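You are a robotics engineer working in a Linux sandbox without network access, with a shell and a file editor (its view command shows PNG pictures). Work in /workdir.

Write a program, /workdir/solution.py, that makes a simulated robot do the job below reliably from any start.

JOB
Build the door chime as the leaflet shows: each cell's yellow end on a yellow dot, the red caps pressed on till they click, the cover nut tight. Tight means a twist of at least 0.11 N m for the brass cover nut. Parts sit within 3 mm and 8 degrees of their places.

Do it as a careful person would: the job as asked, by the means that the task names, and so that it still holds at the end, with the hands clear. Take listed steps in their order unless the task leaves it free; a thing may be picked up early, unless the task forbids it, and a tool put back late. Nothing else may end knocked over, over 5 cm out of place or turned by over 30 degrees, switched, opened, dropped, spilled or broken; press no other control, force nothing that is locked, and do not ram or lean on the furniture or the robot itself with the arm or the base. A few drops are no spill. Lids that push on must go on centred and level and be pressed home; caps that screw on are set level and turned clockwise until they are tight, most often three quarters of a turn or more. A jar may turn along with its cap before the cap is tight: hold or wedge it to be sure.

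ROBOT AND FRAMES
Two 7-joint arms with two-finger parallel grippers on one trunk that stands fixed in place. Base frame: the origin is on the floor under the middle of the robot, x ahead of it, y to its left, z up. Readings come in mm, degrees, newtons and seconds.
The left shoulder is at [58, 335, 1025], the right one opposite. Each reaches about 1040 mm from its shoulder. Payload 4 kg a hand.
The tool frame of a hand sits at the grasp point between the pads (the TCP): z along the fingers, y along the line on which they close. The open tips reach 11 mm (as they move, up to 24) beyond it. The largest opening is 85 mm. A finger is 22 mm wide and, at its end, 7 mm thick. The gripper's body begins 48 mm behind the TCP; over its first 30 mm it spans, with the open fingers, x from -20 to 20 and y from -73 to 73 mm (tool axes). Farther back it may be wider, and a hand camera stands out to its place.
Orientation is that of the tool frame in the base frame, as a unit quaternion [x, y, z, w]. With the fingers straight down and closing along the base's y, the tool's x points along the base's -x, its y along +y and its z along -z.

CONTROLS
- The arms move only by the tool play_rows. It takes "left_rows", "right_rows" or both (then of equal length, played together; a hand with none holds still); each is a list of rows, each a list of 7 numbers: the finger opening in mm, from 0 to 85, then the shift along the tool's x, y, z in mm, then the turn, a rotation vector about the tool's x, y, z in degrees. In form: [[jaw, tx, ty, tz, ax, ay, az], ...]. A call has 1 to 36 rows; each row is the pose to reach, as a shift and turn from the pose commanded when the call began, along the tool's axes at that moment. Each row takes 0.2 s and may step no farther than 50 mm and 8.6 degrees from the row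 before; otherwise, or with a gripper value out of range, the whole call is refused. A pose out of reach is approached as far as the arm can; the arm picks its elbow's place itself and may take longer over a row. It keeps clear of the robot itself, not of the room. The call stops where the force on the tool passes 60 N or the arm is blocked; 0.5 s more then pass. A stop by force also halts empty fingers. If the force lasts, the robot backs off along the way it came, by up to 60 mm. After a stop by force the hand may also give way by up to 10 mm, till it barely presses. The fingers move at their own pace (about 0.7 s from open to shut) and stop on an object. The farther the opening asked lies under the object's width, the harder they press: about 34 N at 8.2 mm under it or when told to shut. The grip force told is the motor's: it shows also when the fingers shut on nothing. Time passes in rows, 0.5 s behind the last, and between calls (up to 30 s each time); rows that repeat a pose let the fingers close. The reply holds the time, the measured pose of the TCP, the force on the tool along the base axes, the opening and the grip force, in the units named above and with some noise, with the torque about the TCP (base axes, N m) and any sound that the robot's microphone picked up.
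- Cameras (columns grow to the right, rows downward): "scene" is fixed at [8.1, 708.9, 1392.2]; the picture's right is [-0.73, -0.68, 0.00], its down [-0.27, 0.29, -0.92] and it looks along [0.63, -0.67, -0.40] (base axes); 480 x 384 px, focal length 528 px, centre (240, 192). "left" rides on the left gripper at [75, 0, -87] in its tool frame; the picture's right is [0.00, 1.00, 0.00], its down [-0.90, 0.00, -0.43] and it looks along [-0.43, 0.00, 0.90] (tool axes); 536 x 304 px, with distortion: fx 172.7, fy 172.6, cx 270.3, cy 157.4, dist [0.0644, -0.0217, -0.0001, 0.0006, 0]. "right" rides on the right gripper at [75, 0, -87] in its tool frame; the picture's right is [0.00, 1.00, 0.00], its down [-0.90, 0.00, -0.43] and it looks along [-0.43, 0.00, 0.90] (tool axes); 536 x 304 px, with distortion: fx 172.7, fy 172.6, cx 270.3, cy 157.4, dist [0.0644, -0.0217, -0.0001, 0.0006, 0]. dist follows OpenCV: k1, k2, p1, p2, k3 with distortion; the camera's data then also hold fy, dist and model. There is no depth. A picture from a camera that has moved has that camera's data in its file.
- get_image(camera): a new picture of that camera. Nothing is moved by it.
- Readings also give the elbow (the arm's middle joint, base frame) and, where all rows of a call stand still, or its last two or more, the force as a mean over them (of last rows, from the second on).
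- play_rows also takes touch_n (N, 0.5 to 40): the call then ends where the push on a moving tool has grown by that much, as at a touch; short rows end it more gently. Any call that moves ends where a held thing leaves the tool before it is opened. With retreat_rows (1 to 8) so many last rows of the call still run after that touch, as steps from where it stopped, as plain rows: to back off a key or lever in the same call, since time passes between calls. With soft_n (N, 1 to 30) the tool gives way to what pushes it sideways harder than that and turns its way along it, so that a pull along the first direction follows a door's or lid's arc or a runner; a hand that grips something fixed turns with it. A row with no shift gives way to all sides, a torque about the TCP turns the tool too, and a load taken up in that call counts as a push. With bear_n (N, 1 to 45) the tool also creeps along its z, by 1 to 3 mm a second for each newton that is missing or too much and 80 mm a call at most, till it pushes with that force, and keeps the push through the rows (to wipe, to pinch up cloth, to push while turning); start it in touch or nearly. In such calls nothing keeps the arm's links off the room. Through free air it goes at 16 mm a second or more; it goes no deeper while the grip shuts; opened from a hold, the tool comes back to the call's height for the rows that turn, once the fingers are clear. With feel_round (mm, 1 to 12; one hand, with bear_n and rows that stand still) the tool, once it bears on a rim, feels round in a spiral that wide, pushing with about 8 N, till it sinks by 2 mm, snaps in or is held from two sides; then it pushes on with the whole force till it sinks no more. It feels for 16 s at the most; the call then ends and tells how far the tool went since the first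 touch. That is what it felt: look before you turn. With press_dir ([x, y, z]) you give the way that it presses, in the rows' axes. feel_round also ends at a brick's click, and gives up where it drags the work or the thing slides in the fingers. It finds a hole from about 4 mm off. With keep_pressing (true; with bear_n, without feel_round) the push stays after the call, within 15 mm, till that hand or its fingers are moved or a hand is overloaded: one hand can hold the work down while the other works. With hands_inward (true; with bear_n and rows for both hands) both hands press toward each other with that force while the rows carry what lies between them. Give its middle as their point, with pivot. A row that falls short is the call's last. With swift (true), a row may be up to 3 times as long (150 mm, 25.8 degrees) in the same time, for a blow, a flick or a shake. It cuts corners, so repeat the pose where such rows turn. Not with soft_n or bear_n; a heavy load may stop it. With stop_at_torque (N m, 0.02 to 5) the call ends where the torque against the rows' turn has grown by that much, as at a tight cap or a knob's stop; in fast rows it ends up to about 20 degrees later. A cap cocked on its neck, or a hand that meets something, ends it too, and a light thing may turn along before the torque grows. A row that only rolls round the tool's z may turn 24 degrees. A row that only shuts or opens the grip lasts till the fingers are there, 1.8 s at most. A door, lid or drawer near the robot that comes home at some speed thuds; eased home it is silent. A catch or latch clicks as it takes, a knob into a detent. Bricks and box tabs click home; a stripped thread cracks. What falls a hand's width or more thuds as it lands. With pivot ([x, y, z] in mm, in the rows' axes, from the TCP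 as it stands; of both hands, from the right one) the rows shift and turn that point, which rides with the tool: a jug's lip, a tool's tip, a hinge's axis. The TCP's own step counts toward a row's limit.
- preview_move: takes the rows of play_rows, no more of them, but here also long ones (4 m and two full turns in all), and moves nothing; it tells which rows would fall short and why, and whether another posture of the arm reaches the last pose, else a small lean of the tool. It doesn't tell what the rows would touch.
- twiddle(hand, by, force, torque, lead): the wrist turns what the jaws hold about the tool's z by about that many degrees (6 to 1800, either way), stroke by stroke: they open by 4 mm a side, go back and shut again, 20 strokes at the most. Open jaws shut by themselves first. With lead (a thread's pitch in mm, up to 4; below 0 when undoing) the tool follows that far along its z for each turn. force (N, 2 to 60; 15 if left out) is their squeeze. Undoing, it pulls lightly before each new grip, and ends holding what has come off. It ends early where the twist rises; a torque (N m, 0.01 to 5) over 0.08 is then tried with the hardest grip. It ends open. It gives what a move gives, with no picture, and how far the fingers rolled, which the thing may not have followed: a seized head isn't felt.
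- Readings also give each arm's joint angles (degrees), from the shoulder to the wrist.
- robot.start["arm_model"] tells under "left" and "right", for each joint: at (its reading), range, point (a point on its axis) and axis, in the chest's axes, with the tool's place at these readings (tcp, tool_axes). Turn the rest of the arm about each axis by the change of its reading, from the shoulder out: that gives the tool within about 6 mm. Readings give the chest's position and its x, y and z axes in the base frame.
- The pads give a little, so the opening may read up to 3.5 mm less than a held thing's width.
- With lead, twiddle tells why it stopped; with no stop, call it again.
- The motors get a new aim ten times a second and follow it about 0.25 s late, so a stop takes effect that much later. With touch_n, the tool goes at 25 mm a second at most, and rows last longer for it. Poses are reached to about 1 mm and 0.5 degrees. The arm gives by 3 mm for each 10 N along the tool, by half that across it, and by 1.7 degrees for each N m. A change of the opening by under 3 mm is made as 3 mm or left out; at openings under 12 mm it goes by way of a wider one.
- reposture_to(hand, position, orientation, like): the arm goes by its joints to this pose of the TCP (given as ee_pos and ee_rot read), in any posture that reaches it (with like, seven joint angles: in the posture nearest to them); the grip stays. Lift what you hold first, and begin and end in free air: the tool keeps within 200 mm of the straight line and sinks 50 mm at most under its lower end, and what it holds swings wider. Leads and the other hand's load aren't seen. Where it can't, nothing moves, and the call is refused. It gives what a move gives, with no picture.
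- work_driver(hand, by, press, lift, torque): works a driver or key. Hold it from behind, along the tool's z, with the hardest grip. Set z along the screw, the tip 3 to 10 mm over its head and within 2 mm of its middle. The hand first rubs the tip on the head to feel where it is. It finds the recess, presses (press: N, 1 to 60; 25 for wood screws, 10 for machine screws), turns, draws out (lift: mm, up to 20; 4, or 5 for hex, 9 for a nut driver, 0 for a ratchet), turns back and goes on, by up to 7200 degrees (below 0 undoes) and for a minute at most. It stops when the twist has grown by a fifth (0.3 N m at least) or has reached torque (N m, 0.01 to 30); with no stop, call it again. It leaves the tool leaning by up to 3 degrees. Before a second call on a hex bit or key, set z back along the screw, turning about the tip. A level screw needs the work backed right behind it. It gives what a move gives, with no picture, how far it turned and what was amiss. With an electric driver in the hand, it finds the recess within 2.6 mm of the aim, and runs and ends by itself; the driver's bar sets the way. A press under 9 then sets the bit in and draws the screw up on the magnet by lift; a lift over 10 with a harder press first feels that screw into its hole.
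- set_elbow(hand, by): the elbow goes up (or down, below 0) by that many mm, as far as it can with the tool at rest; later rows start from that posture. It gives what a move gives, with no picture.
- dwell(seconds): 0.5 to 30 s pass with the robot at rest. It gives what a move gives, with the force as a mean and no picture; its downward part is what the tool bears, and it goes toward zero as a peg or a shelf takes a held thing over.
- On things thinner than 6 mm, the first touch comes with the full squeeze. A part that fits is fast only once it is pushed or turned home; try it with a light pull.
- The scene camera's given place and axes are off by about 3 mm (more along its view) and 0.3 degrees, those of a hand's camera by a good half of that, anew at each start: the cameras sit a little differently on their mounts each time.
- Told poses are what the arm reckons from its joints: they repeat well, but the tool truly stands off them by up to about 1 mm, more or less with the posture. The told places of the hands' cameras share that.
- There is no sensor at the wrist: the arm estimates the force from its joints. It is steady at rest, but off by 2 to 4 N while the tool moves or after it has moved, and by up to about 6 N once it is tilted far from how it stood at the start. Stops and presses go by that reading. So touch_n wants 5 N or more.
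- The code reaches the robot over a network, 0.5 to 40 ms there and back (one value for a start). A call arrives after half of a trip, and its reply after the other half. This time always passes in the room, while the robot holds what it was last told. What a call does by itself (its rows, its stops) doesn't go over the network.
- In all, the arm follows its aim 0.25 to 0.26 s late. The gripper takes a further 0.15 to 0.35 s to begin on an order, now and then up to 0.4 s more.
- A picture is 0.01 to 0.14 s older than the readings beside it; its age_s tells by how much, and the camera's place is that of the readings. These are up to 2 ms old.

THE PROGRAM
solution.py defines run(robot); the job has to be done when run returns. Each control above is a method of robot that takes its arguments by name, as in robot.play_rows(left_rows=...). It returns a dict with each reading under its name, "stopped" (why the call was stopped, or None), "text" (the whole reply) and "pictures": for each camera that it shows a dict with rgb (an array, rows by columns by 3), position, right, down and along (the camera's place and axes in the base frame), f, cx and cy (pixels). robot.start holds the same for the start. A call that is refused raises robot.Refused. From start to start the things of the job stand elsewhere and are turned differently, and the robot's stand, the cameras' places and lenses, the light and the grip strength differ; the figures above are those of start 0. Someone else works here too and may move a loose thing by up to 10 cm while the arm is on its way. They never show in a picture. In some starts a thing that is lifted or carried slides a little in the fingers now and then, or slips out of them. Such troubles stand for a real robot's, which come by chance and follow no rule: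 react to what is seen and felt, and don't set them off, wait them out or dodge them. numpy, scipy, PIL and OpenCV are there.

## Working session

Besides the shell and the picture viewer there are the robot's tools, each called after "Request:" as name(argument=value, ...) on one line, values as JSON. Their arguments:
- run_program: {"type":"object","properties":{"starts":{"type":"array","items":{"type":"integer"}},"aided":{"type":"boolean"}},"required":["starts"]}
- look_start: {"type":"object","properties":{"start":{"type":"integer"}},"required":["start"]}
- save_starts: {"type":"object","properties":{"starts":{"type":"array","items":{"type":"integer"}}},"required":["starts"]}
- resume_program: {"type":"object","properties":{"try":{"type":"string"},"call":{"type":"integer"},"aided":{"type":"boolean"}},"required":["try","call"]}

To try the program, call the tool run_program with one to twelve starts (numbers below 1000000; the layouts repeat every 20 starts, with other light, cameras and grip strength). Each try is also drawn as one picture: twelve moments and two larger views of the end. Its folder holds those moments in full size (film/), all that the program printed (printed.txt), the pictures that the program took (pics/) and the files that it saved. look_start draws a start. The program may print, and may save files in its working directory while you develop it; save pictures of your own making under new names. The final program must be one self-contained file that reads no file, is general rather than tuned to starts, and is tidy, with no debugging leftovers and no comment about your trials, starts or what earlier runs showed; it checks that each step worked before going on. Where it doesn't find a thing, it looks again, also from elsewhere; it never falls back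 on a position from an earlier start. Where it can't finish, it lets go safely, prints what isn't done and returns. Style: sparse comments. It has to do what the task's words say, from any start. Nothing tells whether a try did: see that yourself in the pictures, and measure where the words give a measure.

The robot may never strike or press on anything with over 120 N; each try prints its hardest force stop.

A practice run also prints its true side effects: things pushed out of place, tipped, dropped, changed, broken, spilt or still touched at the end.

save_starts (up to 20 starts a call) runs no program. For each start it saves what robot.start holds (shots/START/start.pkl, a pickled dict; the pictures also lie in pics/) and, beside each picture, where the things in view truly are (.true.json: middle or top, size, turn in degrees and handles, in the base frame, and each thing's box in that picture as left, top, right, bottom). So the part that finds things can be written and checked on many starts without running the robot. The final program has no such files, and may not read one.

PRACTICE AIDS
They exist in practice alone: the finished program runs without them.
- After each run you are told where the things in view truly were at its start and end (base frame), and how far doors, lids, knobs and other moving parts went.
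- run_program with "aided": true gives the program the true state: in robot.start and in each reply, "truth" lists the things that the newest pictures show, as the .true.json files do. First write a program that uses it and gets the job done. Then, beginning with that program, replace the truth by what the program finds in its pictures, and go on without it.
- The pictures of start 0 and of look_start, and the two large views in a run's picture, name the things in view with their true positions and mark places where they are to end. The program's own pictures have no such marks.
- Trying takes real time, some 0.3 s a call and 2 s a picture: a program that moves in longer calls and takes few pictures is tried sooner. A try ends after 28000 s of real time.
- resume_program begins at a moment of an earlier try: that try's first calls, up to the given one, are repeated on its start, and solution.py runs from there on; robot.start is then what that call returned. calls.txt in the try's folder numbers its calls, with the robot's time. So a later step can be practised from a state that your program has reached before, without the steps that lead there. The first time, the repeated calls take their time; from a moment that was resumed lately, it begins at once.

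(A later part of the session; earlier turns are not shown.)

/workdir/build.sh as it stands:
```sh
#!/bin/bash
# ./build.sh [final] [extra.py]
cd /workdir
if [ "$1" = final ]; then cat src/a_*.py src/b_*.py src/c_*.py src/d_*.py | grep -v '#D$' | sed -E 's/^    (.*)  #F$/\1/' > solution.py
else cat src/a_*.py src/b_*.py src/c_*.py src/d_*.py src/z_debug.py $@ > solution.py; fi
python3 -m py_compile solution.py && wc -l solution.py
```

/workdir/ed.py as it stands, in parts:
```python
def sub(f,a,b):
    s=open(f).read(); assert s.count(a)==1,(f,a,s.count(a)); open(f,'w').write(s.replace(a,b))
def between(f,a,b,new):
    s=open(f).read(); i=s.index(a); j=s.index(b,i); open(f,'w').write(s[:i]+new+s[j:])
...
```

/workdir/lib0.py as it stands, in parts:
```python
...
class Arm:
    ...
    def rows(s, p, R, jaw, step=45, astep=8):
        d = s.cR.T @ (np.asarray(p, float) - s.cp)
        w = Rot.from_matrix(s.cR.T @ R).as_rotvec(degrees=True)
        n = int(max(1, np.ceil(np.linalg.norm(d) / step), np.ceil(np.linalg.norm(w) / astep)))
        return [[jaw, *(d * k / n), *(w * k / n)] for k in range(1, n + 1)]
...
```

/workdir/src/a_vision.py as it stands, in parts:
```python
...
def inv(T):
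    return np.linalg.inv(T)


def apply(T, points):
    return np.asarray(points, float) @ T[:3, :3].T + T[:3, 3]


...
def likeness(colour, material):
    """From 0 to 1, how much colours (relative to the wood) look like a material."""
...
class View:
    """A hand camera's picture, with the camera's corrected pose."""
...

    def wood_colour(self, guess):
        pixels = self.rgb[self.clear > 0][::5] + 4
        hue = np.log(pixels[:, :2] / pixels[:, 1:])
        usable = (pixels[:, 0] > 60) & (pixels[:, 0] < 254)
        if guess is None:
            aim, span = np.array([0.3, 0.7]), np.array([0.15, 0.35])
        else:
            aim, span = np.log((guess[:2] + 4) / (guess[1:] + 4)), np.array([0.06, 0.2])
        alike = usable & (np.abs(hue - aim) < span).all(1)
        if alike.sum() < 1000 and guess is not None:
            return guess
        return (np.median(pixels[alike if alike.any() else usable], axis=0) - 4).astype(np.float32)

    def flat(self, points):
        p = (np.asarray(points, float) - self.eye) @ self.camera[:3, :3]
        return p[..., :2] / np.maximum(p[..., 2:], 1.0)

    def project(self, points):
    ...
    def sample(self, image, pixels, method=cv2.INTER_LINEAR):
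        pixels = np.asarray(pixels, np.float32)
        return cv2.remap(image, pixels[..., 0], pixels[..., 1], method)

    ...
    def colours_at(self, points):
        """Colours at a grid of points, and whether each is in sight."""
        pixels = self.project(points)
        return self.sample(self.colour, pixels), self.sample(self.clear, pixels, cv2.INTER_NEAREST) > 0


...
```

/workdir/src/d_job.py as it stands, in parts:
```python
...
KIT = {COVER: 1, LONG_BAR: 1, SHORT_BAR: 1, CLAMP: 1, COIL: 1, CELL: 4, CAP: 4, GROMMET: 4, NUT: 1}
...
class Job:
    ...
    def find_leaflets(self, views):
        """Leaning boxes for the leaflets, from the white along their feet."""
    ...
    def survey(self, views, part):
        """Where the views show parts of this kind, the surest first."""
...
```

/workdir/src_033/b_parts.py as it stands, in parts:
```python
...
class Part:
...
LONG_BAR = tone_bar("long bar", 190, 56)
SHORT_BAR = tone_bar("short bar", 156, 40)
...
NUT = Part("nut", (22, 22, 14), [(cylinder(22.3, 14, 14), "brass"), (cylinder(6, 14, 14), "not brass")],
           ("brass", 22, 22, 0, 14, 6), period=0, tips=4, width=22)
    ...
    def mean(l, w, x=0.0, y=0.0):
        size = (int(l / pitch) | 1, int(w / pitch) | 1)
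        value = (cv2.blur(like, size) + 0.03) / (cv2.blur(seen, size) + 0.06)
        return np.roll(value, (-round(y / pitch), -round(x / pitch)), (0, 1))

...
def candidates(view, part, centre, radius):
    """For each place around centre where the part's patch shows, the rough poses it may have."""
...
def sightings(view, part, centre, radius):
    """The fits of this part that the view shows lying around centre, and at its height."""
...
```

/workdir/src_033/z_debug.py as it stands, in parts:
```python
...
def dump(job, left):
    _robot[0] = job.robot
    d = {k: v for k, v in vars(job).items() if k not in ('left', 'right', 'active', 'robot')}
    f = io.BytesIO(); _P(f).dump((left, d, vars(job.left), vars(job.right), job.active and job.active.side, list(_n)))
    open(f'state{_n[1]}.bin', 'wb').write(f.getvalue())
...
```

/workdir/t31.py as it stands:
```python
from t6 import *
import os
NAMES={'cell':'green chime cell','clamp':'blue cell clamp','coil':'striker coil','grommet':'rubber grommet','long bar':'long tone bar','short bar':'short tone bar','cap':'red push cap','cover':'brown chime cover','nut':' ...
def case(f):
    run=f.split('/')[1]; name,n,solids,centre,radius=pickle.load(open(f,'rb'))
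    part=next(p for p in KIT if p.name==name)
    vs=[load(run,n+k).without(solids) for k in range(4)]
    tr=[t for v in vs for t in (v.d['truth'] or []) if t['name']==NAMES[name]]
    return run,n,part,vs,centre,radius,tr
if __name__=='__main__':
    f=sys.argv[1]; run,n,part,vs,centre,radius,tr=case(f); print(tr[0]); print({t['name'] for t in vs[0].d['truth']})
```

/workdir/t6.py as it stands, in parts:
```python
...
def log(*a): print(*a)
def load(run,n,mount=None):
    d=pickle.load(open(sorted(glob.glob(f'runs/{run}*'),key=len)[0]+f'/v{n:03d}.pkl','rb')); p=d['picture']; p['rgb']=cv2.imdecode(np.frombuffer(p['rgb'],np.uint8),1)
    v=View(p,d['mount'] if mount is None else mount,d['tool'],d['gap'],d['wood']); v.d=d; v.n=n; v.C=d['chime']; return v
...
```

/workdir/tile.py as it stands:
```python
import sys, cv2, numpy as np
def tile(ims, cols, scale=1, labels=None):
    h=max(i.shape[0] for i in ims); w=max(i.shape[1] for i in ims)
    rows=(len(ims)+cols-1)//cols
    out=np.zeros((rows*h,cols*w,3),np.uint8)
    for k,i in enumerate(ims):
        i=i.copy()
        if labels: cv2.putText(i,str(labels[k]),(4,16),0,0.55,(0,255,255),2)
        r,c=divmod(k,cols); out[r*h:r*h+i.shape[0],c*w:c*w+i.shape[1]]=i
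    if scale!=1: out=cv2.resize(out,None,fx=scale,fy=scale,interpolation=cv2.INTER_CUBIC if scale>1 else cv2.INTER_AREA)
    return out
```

View /workdir/runs/034_start74/film.png

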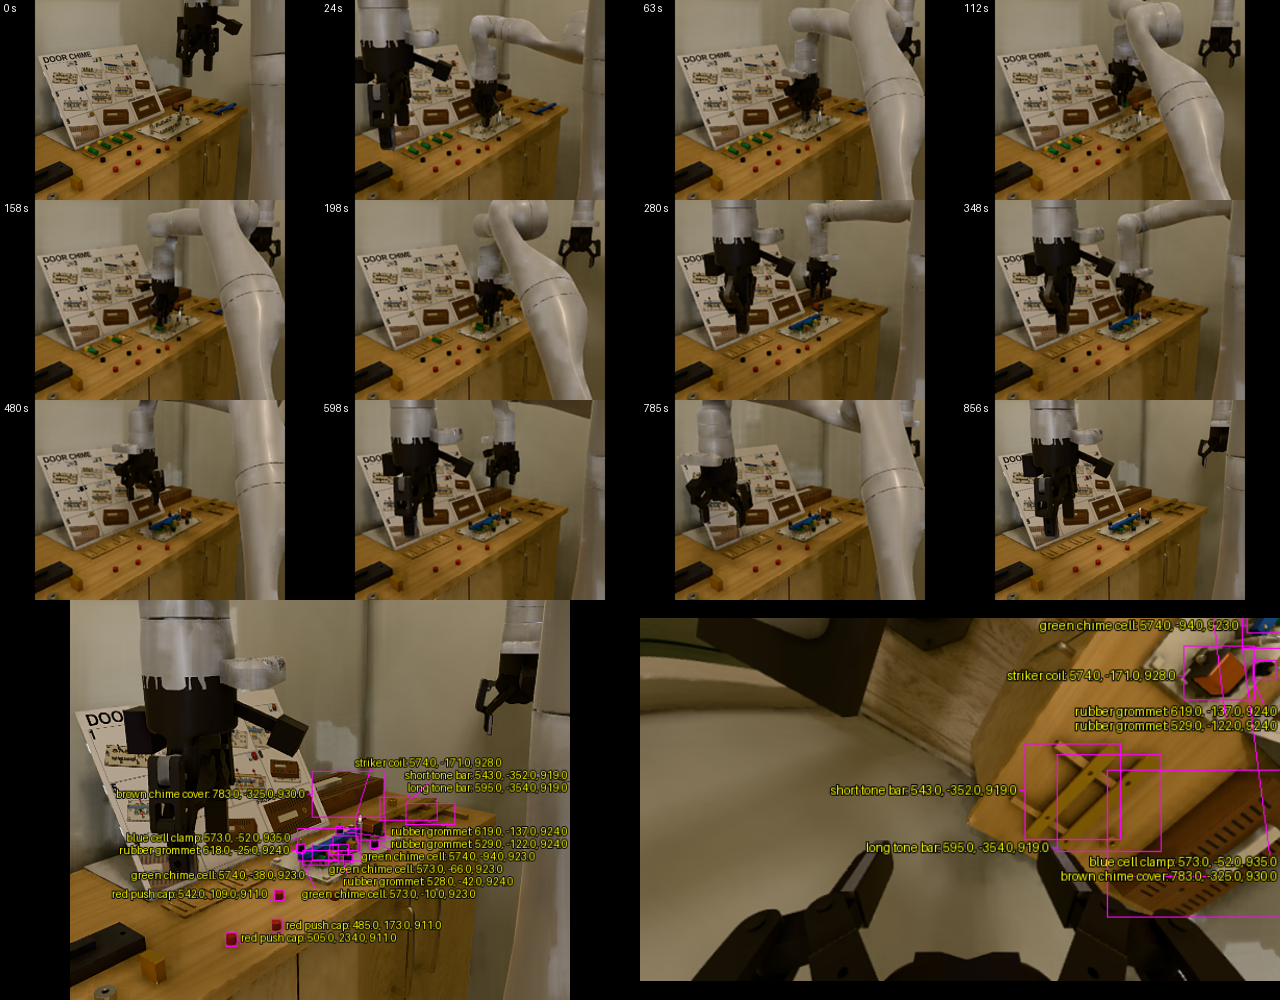

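```bash
cd /workdir && ls runs/034_start74/pics | grep png | tr '\n' ' '; echo; cat runs/034_start74/pics/005_right.json | head -c 900; echo; cat t46.py | head -30; cat t56.py
```

```text
000_left.png 000_right.png 000_scene.png 005_right.png 007_right.png 010_right.png 012_right.png 015_right.png 023_right.png 026_right.png 028_right.png 030_right.png 033_right.png 037_left.png 039_left.png 042_left.png 044_left.png 052_left.png 055_left.png 057_left.png 059_left.png 062_left.png 069_left.png 090_left.png 098_left.png 120_left.png 126_left.png 143_left.png 151_left.png 173_right.png 179_right.png 194_right.png 200_right.png 214_right.png 221_right.png 236_right.png 242_right.png 258_left.png 265_left.png 280_left.png 286_left.png 301_left.png 303_left.png 305_left.png 307_left.png 311_right.png 313_right.png 315_right.png 317_right.png 319_right.png 321_right.png 323_right.png 326_right.png 328_right.png 332_left.png 334_left.png 336_left.png 339_left.png 343_right.png 345_right.png 347_right.png 349_right.png 351_right.png 354_right.png 356_right.png 358_right.png 361_left.png 363_left.png 365_left.png 367_left.png 372_right.png 374_right.png 376_right.png 378_right.png 381_right.png 383_right.png 386_right.png 389_right.png 391_right.png 394_left.png 396_left.png 398_left.png 400_left.png 403_right.png 405_right.png 408_right.png 410_right.png 412_right.png 414_right.png 416_right.png 418_right.png 420_right.png 422_right.png 424_right.png 426_right.png 429_right.png 431_right.png 433_right.png 435_right.png 438_left.png 440_left.png 442_left.png 444_left.png 449_right.png 451_right.png 453_right.png 455_right.png 458_right.png 460_right.png 462_right.png 464_right.png 466_right.png 470_left.png 472_left.png 474_left.png 476_left.png 478_left.png 480_left.png 482_left.png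 484_left.png 486_left.png 488_left.png 490_left.png 492_left.png 496_right.png 498_right.png 500_right.png 502_right.png 504_right.png 506_right.png 508_right.png 510_right.png 513_left.png 515_left.png 517_left.png 520_left.png 524_right.png 526_right.png 528_right.png 530_right.png 533_right.png 539_right.png 546_right.png 548_right.png 550_right.png 552_right.png 
{"position": [325.2, -69.5, 1201.5], "right": [-0.0017, 1.0, -0.0012], "down": [0.9025, 0.0021, 0.4306], "along": [0.4306, -0.0005, -0.9025], "f": 172.7, "cx": 270.3, "cy": 157.4, "fy": 172.6, "dist": [0.0644, -0.0217, -0.0001, 0.0006, 0], "model": "radial", "age_s": 0.114}
# t46.py PARTNAME files... : offline locate on inspections
from t31 import *
from multiprocessing import Pool
def log(*a): pass
import t6; t6.log=log
def one(f):
    run,n,part,vs,centre,radius,tr=case(f)
    if part.name!=sys.argv[1]: return None
    T,c=rough_pose(vs,part,centre,radius); fit=refine(vs,part,T); h=[0,0,part.size[2]/2]
    s=f'{f[5:-4]} cov {c:.2f} tilt {tilt_of(T):3.0f} fit {fit.score:.2f} tilt {tilt_of(fit.pose):3.0f} at {np.round(apply(fit.pose,h)).astype(int)}'
    if tr:
        t=min(tr,key=lambda t:np.linalg.norm(np.array(t['centre'])-apply(T,h)))
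        s+=f" true {t['tilt']:3d} d {np.round(apply(T,h)-t['centre']).astype(int)} {np.round(apply(fit.pose,h)-t['centre']).astype(int)}"
    return s.replace('  ',' ')
if __name__=='__main__':
    for s in Pool(2).imap(one,sys.argv[2:]):
        if s: print(s,flush=True)
from t6 import *
sc,w,h=map(int,sys.argv[1:4]); a=sys.argv[4:]; rows=[]
for k in range(0,len(a),4):
    run,n=a[k].split('/'); P=np.array(list(map(float,a[k+1:k+4]))); ims=[]
    for i in range(4):
        v=load(run,int(n)+i); px=v.project(P)
        M=np.float32([[sc,0,sc*(w/2-px[0])],[0,sc,sc*(h/2-px[1])]])
        ims.append(cv2.warpAffine(v.rgb[...,::-1].astype(np.uint8),M,(sc*w,sc*h),flags=cv2.INTER_CUBIC)[::-1,::-1])
    rows.append(np.hstack(ims))
cv2.imwrite('mine/o.png',np.vstack(rows))
```

```bash
cd /workdir && python3 - <<'E'
import cv2, numpy as np
ims=[cv2.imread(f'runs/034_start74/pics/{n}_right.png')[::-1,::-1] for n in ('026','028','030','033')]
cv2.imwrite('mine/o.png', cv2.resize(np.vstack([np.hstack(ims[:2]),np.hstack(ims[2:])]),None,fx=1.3,fy=1.3,interpolation=cv2.INTER_CUBIC))
E
cat t6.py | head -30
```

```text
import glob,pickle,time,sys
for f in sorted(glob.glob('src/[abcd]_*.py')): exec(compile(open(f).read(),f,'exec'))
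from tile import tile
np.set_printoptions(precision=2,suppress=True,linewidth=200)
def log(*a): print(*a)
def load(run,n,mount=None):
    d=pickle.load(open(sorted(glob.glob(f'runs/{run}*'),key=len)[0]+f'/v{n:03d}.pkl','rb')); p=d['picture']; p['rgb']=cv2.imdecode(np.frombuffer(p['rgb'],np.uint8),1)
    v=View(p,d['mount'] if mount is None else mount,d['tool'],d['gap'],d['wood']); v.d=d; v.n=n; v.C=d['chime']; return v
def draw(v,items=(),sc=2,reach=1.5,mask=True):
    im=cv2.resize(v.rgb[...,::-1].astype(np.uint8),None,fx=sc,fy=sc,interpolation=cv2.INTER_CUBIC)
    if mask:
        cs,_=cv2.findContours(cv2.resize(v.clear,None,fx=sc,fy=sc,interpolation=cv2.INTER_NEAREST),cv2.RETR_LIST,cv2.CHAIN_APPROX_NONE); cv2.drawContours(im,cs,-1,(255,0,255),1)
    for shape,T in items:
        p,n,ed,w=find_edges(v,shape,T,reach); uv=v.project(apply(T,p))
        for a,b,k in zip(uv,ed,w):
            ok=np.linalg.norm(a-b)<.7 and k>.2
            cv2.circle(im,tuple(np.round((a+.5)*sc-.5).astype(int)),1 if sc>2 else 0,(0,255,0) if ok else (0,0,255),-1)
    return np.ascontiguousarray(im[::-1,::-1])
if __name__=='__main__':
    run=sys.argv[1]; sc=float(sys.argv[2]); cols=int(sys.argv[3]); ns=[int(a) for a in sys.argv[4:]]
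    cv2.imwrite('mine/o.png',tile([draw(load(run,n),sc=sc,mask=False) for n in ns],cols,1,ns))
```

View /workdir/mine/o.png

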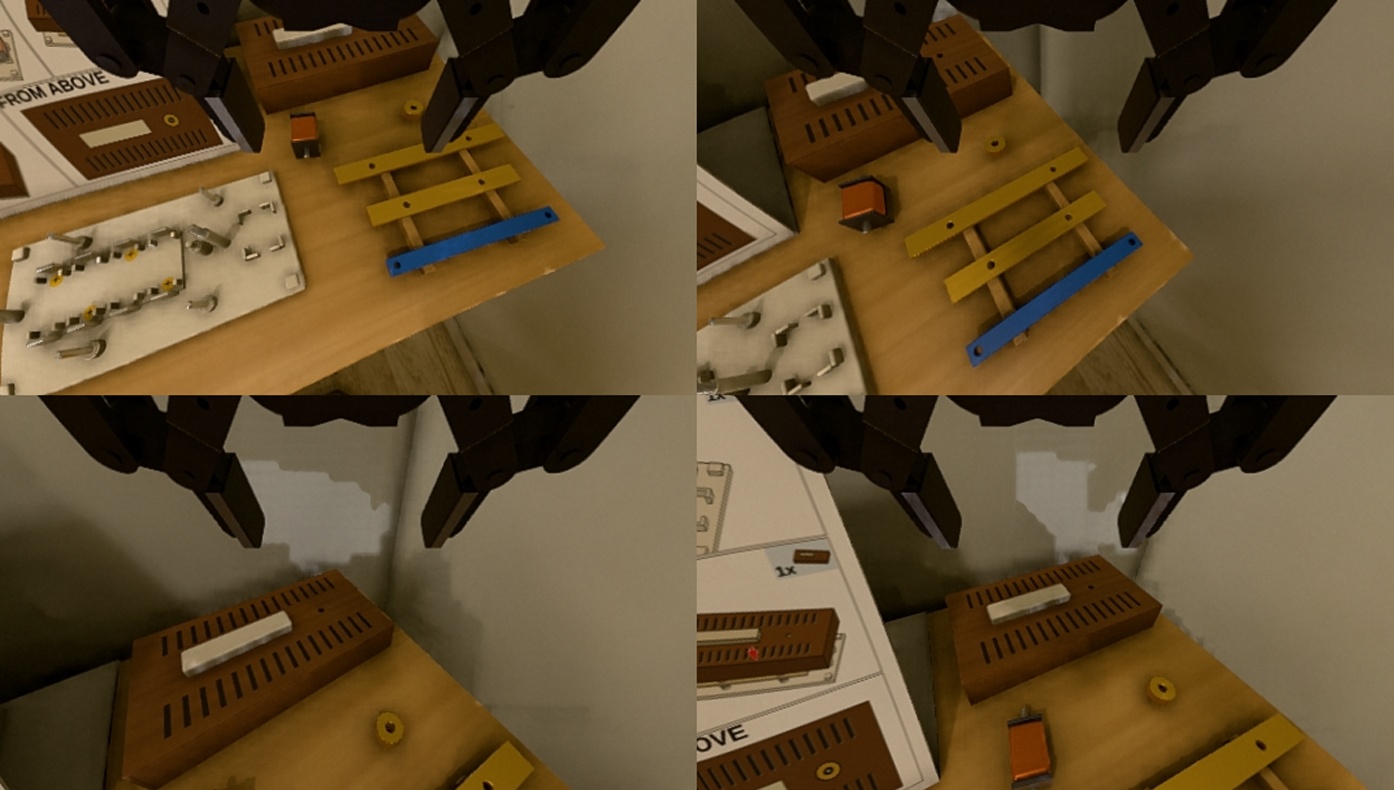

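```bash
cd /workdir && cat > t63.py <<'E'
# views from a final build's pics folder
from t6 import *
import json, os
MOUNT=np.eye(4); MOUNT[:3,:3]=Rotation.from_matrix(np.c_[[0,1,0],[-0.903,0,-0.43],[-0.43,0,0.903]]).as_matrix(); MOUNT[:3,3]=[75,0,-87]
def pic(run,name,wood=None,gap=85):
    f=f'runs/{run}/pics/{name}'; p=json.load(open(f+'.json')); p['rgb']=cv2.imread(f+'.png')[...,::-1]
    cam=np.eye(4); cam[:3,:3]=Rotation.from_matrix(np.c_[p['right'],p['down'],p['along']]).as_matrix(); cam[:3,3]=p['position']
    return View(p,np.zeros(6),cam@inv(MOUNT),gap,wood)
if __name__=='__main__':
    w=pic('034_start74','005_right').wood; rows=[]
    for n in ('026','028'):
        v=pic('034_start74',n+'_right',w); print(w,v.wood)
        r,g,b=np.moveaxis(v.colour,-1,0)
        rows.append(np.hstack([likeness(v.colour,'brass'),np.clip(0.5+3*np.log(r/g),0,1),np.clip(0.3+0.5*np.log(g/b),0,1)])[::-1,::-1])
        for nm,P in dict(long=[595,-354,921],long2=[597,-330,921],short=[543,-352,921],wood=[570,-354,905],wood2=[630,-354,905],wood3=[630,-420,905],wood4=[500,-220,905]).items():
            c=v.colours_at(np.array([[P]],float))[0][0,0]; print(n,nm,c*(v.wood+4)-4,np.log(c[:2]/c[1:]))
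        print([len(candidates(v,p,np.array([580,-340,917.]),200)) for p in (LONG_BAR,SHORT_BAR)])
    cv2.imwrite('mine/o.png',np.vstack(rows)*255)
E
python3 t63.py
```

```text
[118.  93.  49.] [97. 78. 43.]
026 long [124.44  88.56   6.25] [0.12 1.64]
026 long2 [125.43  88.43   2.36] [0.13 2.12]
026 short [134.83  95.33   5.33] [0.13 1.81]
026 wood [94.07 60.94  7.7 ] [0.2  1.16]
026 wood2 [96.46 64.46  8.93] [0.18 1.11]
026 wood3 [58.94 46.94 28.02] [ 0.   -0.09]
026 wood4 [157.02 108.84  43.84] [0.15 0.3 ]
[0, 0]
[118.  93.  49.] [89. 72. 40.]
028 long [118.97  83.97   3.47] [0.13 1.92]
028 long2 [121.13  85.69   3.69] [0.13 1.91]
028 short [99.91 69.    2.  ] [0.15 1.95]
028 wood [90.95 59.    9.  ] [0.21 1.03]
028 wood2 [111.69  73.93  18.06] [0.19 0.72]
028 wood3 [114.3   77.3   20.46] [0.17 0.65]
028 wood4 [-4. -4. -4.] [nan nan]
[0, 0]/workdir/t63.py:16: RuntimeWarning: invalid value encountered in divide
  c=v.colours_at(np.array([[P]],float))[0][0,0]; print(n,nm,c*(v.wood+4)-4,np.log(c[:2]/c[1:]))
[ WARN:0@1.657] global loadsave.cpp:1063 imwrite_ Unsupported depth image for selected encoder is fallbacked to CV_8U.
```

View /workdir/mine/o.png

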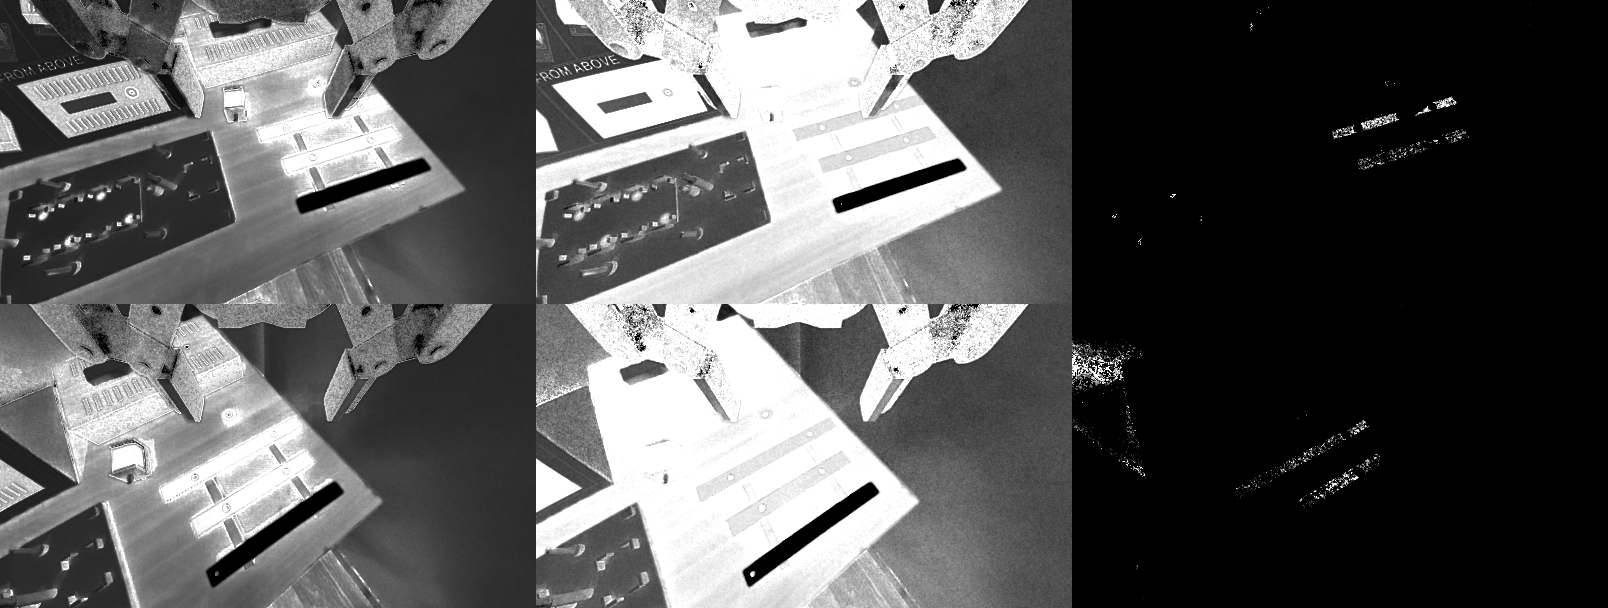

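```bash
cd /workdir && cat > t64.py <<'E'
from t63 import *
def ringcol(views,C):
    ring=apply(C,[[x,y,0] for x in np.arange(-160,161,8) for y in np.arange(-104,105,8) if abs(x)>135 or abs(y)>82])[None]
    return np.median(np.vstack([v.sample(v.rgb,v.project(ring))[v.colours_at(ring)[1]] for v in views]),axis=0)
hue=lambda c:np.log((c[:2]+4)/(c[1:]+4))
if __name__=='__main__':
  out=[]
  for d in sorted(glob.glob('runs/0[23][0-9]_start*')):
    run=d[5:]
    if run[:3] not in ('020','022','030','033') or not os.path.exists(d+'/v014.pkl'): continue
    vs=[load(run,n) for n in range(1,15)]
    for side,views in (('r',vs[1:5]),('l',vs[10:14])):
        c=ringcol(views,views[0].C); w=views[-1].d['wood']
        out.append((np.abs((hue(c)-hue(w))/[.06,.2]).max(),run,side,hue(c),hue(w),c,w))
  out.sort(key=lambda o:-o[0]); print(len(out),np.mean([o[3]-o[4] for o in out],0),np.std([o[3]-o[4] for o in out],0),np.min([o[3] for o in out],0),np.max([o[3] for o in out],0))
  for o in out[:8]: print(*o[1:])
E
python3 t64.py; python3 - <<'E'
import cv2, numpy as np
ims=[cv2.imread(f'/workdir/runs/034_start74/pics/{n}.png')[::-1,::-1] for n in ('005_right','037_left')]
cv2.imwrite('/workdir/mine/o.png', np.hstack(ims))
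E
```

```text
96 [0.01 0.07] [0.01 0.06] [0.21 0.48] [0.4  1.05]
030_start44 r [0.38 0.93] [0.33 0.64] [124.4   83.9   30.64] [137.  97.  49.]
030_start44 l [0.33 1.05] [0.29 0.78] [107.    75.9   23.91] [119.  88.  38.]
030_start45 l [0.36 0.98] [0.33 0.75] [128.94  88.39  30.7 ] [154. 110.  50.]
022_start40 r [0.32 0.86] [0.28 0.67] [160.61 115.01  46.56] [145. 109.  54.]
030_start45 r [0.32 0.9 ] [0.3  0.71] [122.98  87.81  33.34] [131.  96.  45.]
020_start25 l [0.4  0.95] [0.37 0.77] [136.98  90.77  32.56] [140.  95.  42.]
020_start25 r [0.37 0.92] [0.34 0.75] [126.26  85.93  31.71] [139.  98.  44.]
030_start55 l [0.32 0.93] [0.3  0.77] [122.98  88.09  32.19] [137. 100.  44.]
```

View /workdir/mine/o.png

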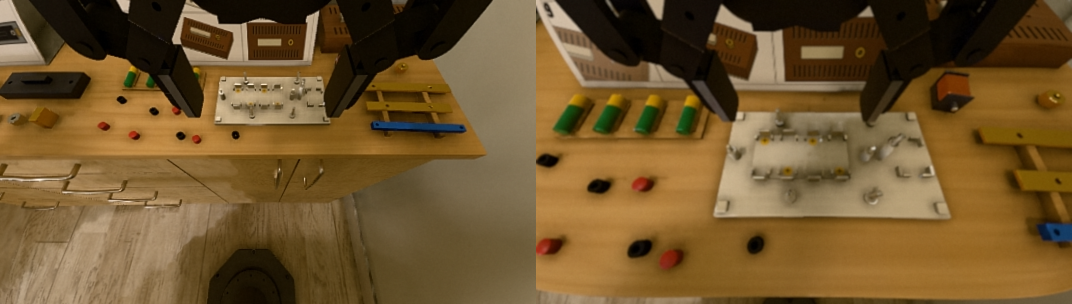

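```bash
cd /workdir && python3 - <<'E'
from ed import *
between(A, "    def wood_colour(self, guess):", "    def flat(self, points):", '''    def wood_colour(self, guess):
        pixels = self.rgb[self.clear > 0][::5] + 4
        hue = np.log(pixels[:, :2] / pixels[:, 1:])
        usable = (pixels[:, 0] > 60) & (pixels[:, 0] < 254)
        if guess is None:
            # In warm light, floor and walls look like wood too, but paler.
            woody = usable & (hue > [0.15, 0.35]).all(1) & (hue < [0.5, 1.25]).all(1)
            aim = np.percentile(hue[woody], 75, axis=0) if woody.any() else [0.3, 0.7]
            guess = 110 * np.exp([aim[0], 0, -aim[1]], dtype=np.float32)
        alike = usable & (np.abs(hue - np.log((guess[:2] + 4) / (guess[1:] + 4))) < [0.06, 0.2]).all(1)
        return np.median(pixels[alike], axis=0) - 4 if alike.sum() > 1000 else guess

''')
sub(A, "guess = 110 * np.exp([aim[0], 0, -aim[1]], dtype=np.float32)", "guess = 110 * np.exp([aim[0], 0, -aim[1]], dtype=np.float32) - 4")
E
sed -n '/def wood_colour/,/def flat/p' src/a_vision.py
cat > t65.py <<'E'
from t64 import *
def rebuilt(v,wood): return View(v.d['picture'],v.d['mount'],v.d['tool'],v.d['gap'],wood)
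def newwood(first,views):
    w=rebuilt(first,None).wood; w0=w
    for v in views: w=rebuilt(v,w).wood
    return w0,w
if __name__=='__main__':
  out=[]
  for d in sorted(glob.glob('runs/0[23][0-9]_start*')):
    run=d[5:]
    if run[:3] not in ('020','022','030','033') or not os.path.exists(d+'/v014.pkl'): continue
    vs=[load(run,n) for n in range(1,15)]
    for side,first,views in (('r',vs[0],vs[1:5]),('l',vs[10],vs[10:14])):
        c=ringcol(views,views[0].C); w0,w=newwood(first,views)
        out.append((run,side,hue(c),hue(views[-1].d['wood']),hue(w0),hue(w)))
  for side in 'rl':
    for k in (3,4,5):
        D=np.array([o[k]-o[2] for o in out if o[1]==side]); print(side,k,D.mean(0),D.std(0),D.min(0),D.max(0))
  w=pic('034_start74','005_right').wood; print(w,hue(w))
  for n in ('007','010','012','015'): w=pic('034_start74',n+'_right',w).wood; print(w,hue(w))
  for n in ('026','028'):
    v=pic('034_start74',n+'_right',w); print(v.wood,hue(v.wood),[[round(f.score,2) for f in sightings(v,p,np.array([580,-340,905.+p.rest]),200)] for p in (LONG_BAR,SHORT_BAR,NUT)])
E
python3 t65.py
```

```text
    def wood_colour(self, guess):
        pixels = self.rgb[self.clear > 0][::5] + 4
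        hue = np.log(pixels[:, :2] / pixels[:, 1:])
        usable = (pixels[:, 0] > 60) & (pixels[:, 0] < 254)
        if guess is None:
            # In warm light, floor and walls look like wood too, but paler.
            woody = usable & (hue > [0.15, 0.35]).all(1) & (hue < [0.5, 1.25]).all(1)
            aim = np.percentile(hue[woody], 75, axis=0) if woody.any() else [0.3, 0.7]
            guess = 110 * np.exp([aim[0], 0, -aim[1]], dtype=np.float32) - 4
        alike = usable & (np.abs(hue - np.log((guess[:2] + 4) / (guess[1:] + 4))) < [0.06, 0.2]).all(1)
        return np.median(pixels[alike], axis=0) - 4 if alike.sum() > 1000 else guess

    def flat(self, points):
r 3 [-0.02 -0.06] [0.02 0.07] [-0.05 -0.29] [0.02 0.04]
r 4 [0.   0.03] [0.01 0.04] [-0.02 -0.09] [0.03 0.13]
r 5 [-0.01 -0.06] [0.01 0.04] [-0.03 -0.17] [0.02 0.05]
l 3 [-0.01 -0.08] [0.01 0.06] [-0.04 -0.27] [0.01 0.02]
l 4 [-0.01 -0.03] [0.01 0.03] [-0.02 -0.12] [0.01 0.03]
l 5 [-0.01 -0.08] [0.01 0.06] [-0.03 -0.2 ] [0.02 0.11]
[135.  95.  35.] [0.34 0.93]
[134.  92.  35.] [0.36 0.9 ]
[141.  98.  39.] [0.35 0.86]
[136.  95.  37.] [0.35 0.88]
[131.  91.  34.] [0.35 0.92]
[145. 100.  37.] [0.36 0.93] [[0.79], [0.8, 0.58], [0.83]]
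[129.  88.  31.] [0.37 0.97] [[0.7], [0.76, 0.48], [0.92]]
```

```bash
cd /workdir && cat > t66.py <<'E'
# survey regression: recorded wood vs new first-look wood
from t65 import *
import t6
from multiprocessing import Pool
cv2.setNumThreads(1)
def stock(views,C):
    got={}
    def lg(*a):
        if a[0]=='stock': got[a[1]]=[(h[0],sum(s*s for s in h[1])) for h in a[2]]
    t6.log=lg
    j=object.__new__(Job); j.chime=j.bench=C; j.leaflets=[]; j.built=[]; j.needed=dict(KIT); j.loose={p:[] for p in KIT}
    j.find_leaflets(views)
    for p in KIT: j.loose[p]=j.survey(views,p)
    return got,len(j.leaflets)
def one(d):
    run=d[5:]; vs=[load(run,n) for n in range(1,19)]
    wr,wl=rebuilt(vs[0],None).wood,rebuilt(vs[10],None).wood
    ov=vs[5:10]+vs[14:18]; C=vs[9].C
    a,la=stock(ov,C); b,lb=stock([rebuilt(v,wr if v.d['side']=='right' else wl) for v in ov],C)
    return run,a,b,la,lb
if __name__=='__main__':
    ds=[d for d in sorted(glob.glob('runs/0[23][0-9]_start*')) if d[5:8] in ('020','022','030','033') and os.path.exists(d+'/v018.pkl')]
    R=Pool(2).map(one,ds,1); pickle.dump(R,open('mine/t66.pkl','wb'))
    for p,n in KIT.items():
        for k in (1,2):
            weakest=[(r[k][p.name]+[(0,0)]*4)[n-1][1] for r in R]; extra=[(r[k][p.name]+[(0,0)]*5)[n][1] for r in R]
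            print(p.name,'old new'.split()[k-1],'weakest',np.sort(weakest)[:3],'mean %.2f'%np.mean(weakest),'extra',np.sort(extra)[-3:],'margin %.2f'%np.min(np.subtract(weakest,extra)))
    print([(r[0],r[3],r[4]) for r in R if r[3]!=r[4]])
E
OMP_NUM_THREADS=1 OPENBLAS_NUM_THREADS=1 timeout 3000 python3 t66.py > mine/t66.txt 2>&1 &
cd /workdir; ls runs/034_start78/pics | grep png | tr '\n' ' ' | sed 's/_left.png/l/g; s/_right.png/r/g'
```

```text
000l 000r 000_scene.png 003r 006r 008r 011r 013r 021r 024r 026r 028r 031r 035l 037l 040l 042l 050l 053l 055l 057l 060l 067l 087l 095l 117l 125l 143r 151r 167r 174r 189r 197r 211r 214r 220r 235r 242r 257r 264r 266r 268r 271r 286r 288r 290r 293r 307r 309r 311r 313r 329r 332r 334r 336r 352r 354r 356r 358r 374r 377r 379r 381r 397r 399r 401r 403r 419r 421r 423r 425r 441r 443r 445r 447r 463r 465r 467r 469r 484r 486r 488r 490r 505r 507r 509r 511r 527r 529r 531r 533r 549r 551r 553r 555r 
```

View /workdir/runs/034_start78/film.png

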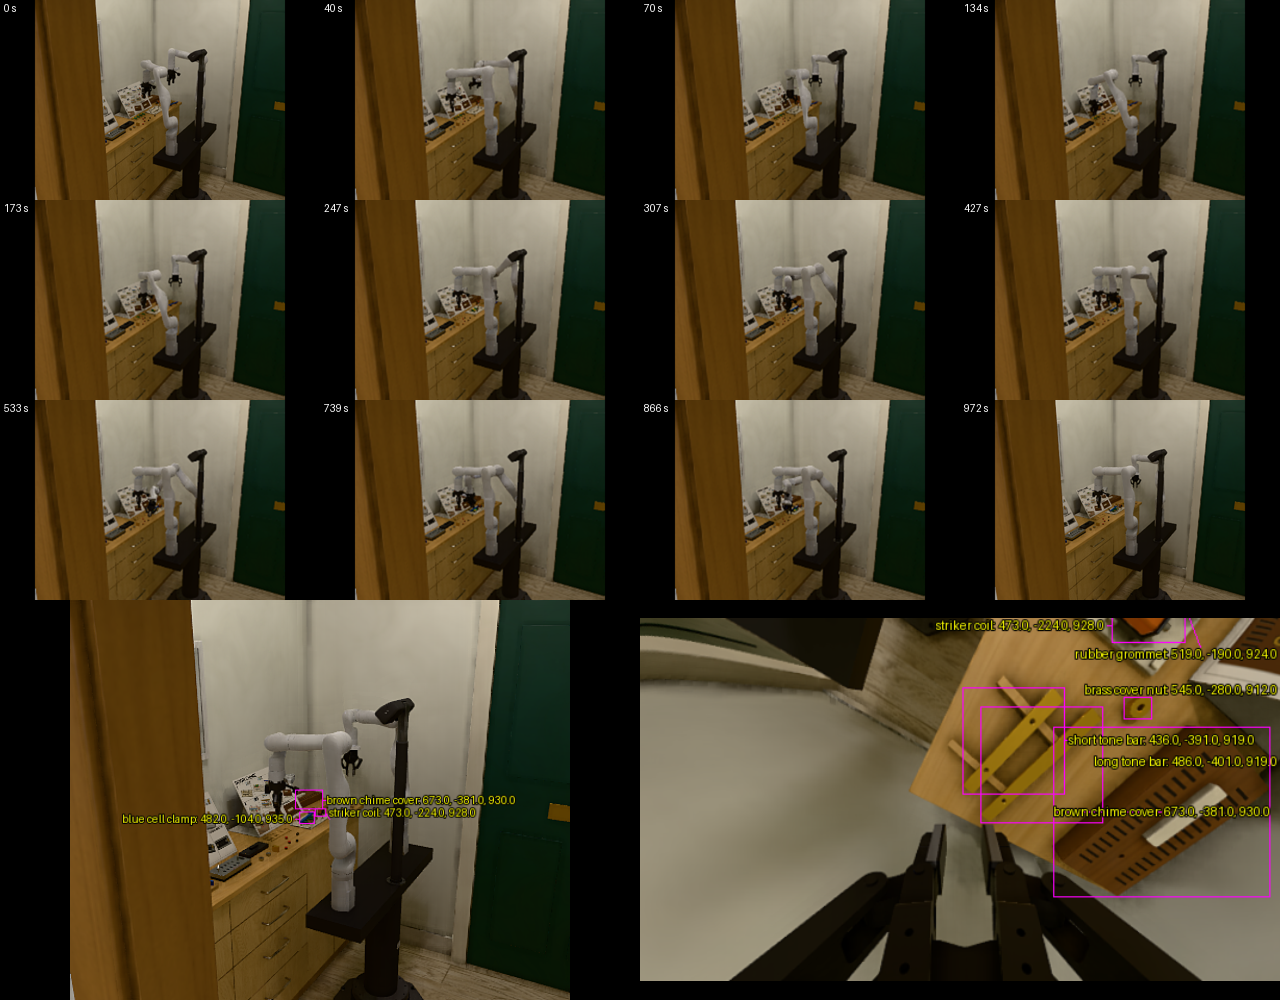

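```bash
cd /workdir && python3 - <<'E'
import cv2, numpy as np
ims=[cv2.imread(f'/workdir/runs/034_start78/pics/{n}_right.png')[::-1,::-1] for n in ('257','264','266','268','271','286')]
cv2.imwrite('/workdir/mine/o.png', np.vstack([np.hstack(ims[:3]),np.hstack(ims[3:])]))
E
sed -n 236,256p runs/034_start78/calls.txt | tr '\n' ';'
```

```text
236 385.1 s play_rows;237 385.1 s get_image;238 391.6 s play_rows;239 394.1 s play_rows;240 395.0 s play_rows;241 396.7 s play_rows;242 398.2 s play_rows;243 399.1 s play_rows;244 403.8 s play_rows;245 405.4 s play_rows;246 406.6 s play_rows;247 407.6 s play_rows;248 409.2 s play_rows;249 410.6 s play_rows;250 415.4 s play_rows;251 415.4 s get_image;252 419.1 s play_rows;253 419.1 s get_image;254 423.6 s play_rows;255 423.6 s get_image;256 427.4 s play_rows;
```

View /workdir/mine/o.png

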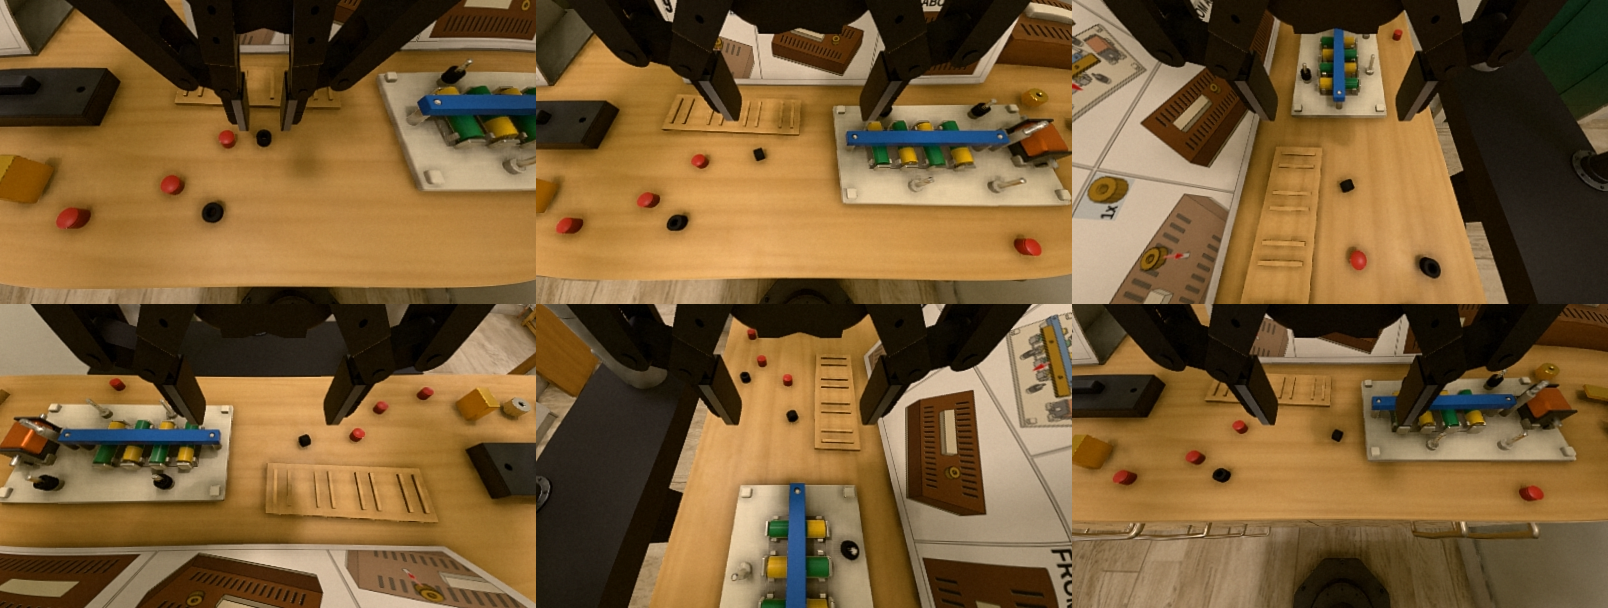

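```bash
cd /workdir && python3 - <<'E'
import cv2, numpy as np
ims=[cv2.imread(f'/workdir/runs/034_start78/pics/{n}_right.png')[::-1,::-1] for n in ('307','311','329','352','374','549')]
cv2.imwrite('/workdir/mine/o.png', np.vstack([np.hstack(ims[:3]),np.hstack(ims[3:])]))
E
cat > t67.py <<'E'
from t63 import *
run='034_start78'; w=pic(run,'003_right').wood
names=[f[:-4] for f in sorted(os.listdir(f'runs/{run}/pics')) if f.endswith('right.png') and f>'264']
for k in range(0,len(names),4):
    vs=[pic(run,n,w) for n in names[k:k+4]]; c=np.mean([v.tool[:3,3] for v in vs],0); print(names[k],c)
E
python3 t67.py; cat mine/t66.txt
```

```text
264_right [ 476.01   24.12 1008.16]
286_right [ 425.41   16.13 1007.99]
307_right [ 425.96   41.11 1007.92]
329_right [ 426.37   65.08 1008.24]
352_right [ 426.37   65.81 1007.99]
374_right [ 426.54   15.61 1008.26]
397_right [ 426.49   40.39 1007.98]
419_right [ 425.94   40.99 1007.86]
441_right [ 426.55   16.53 1008.18]
463_right [ 425.85   41.49 1007.9 ]
484_right [ 426.33   15.63 1007.79]
505_right [ 425.38   65.16 1008.16]
527_right [ 426.12   65.66 1008.27]
549_right [ 426.37   40.71 1007.91]
```

View /workdir/mine/o.png

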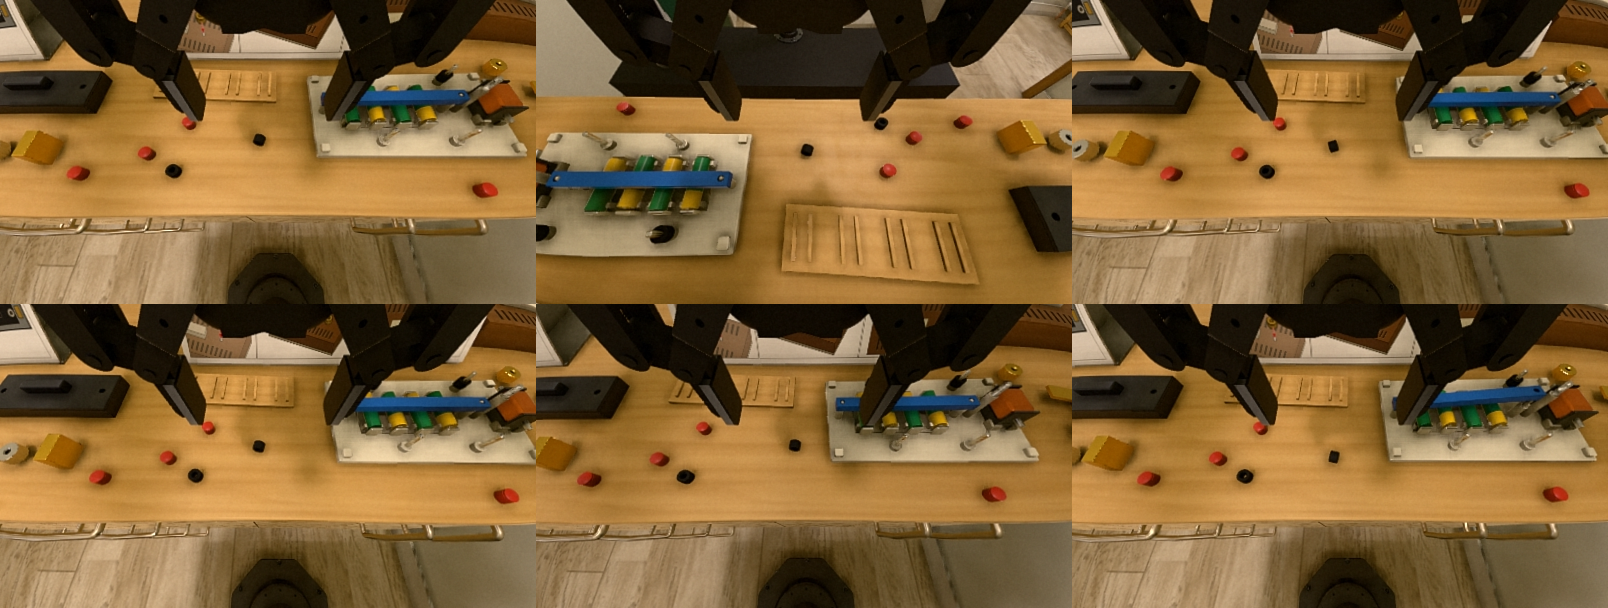

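```bash
cd /workdir && cp solution.py mine/final_034.py && ./build.sh
```

```text
1696 solution.py
```

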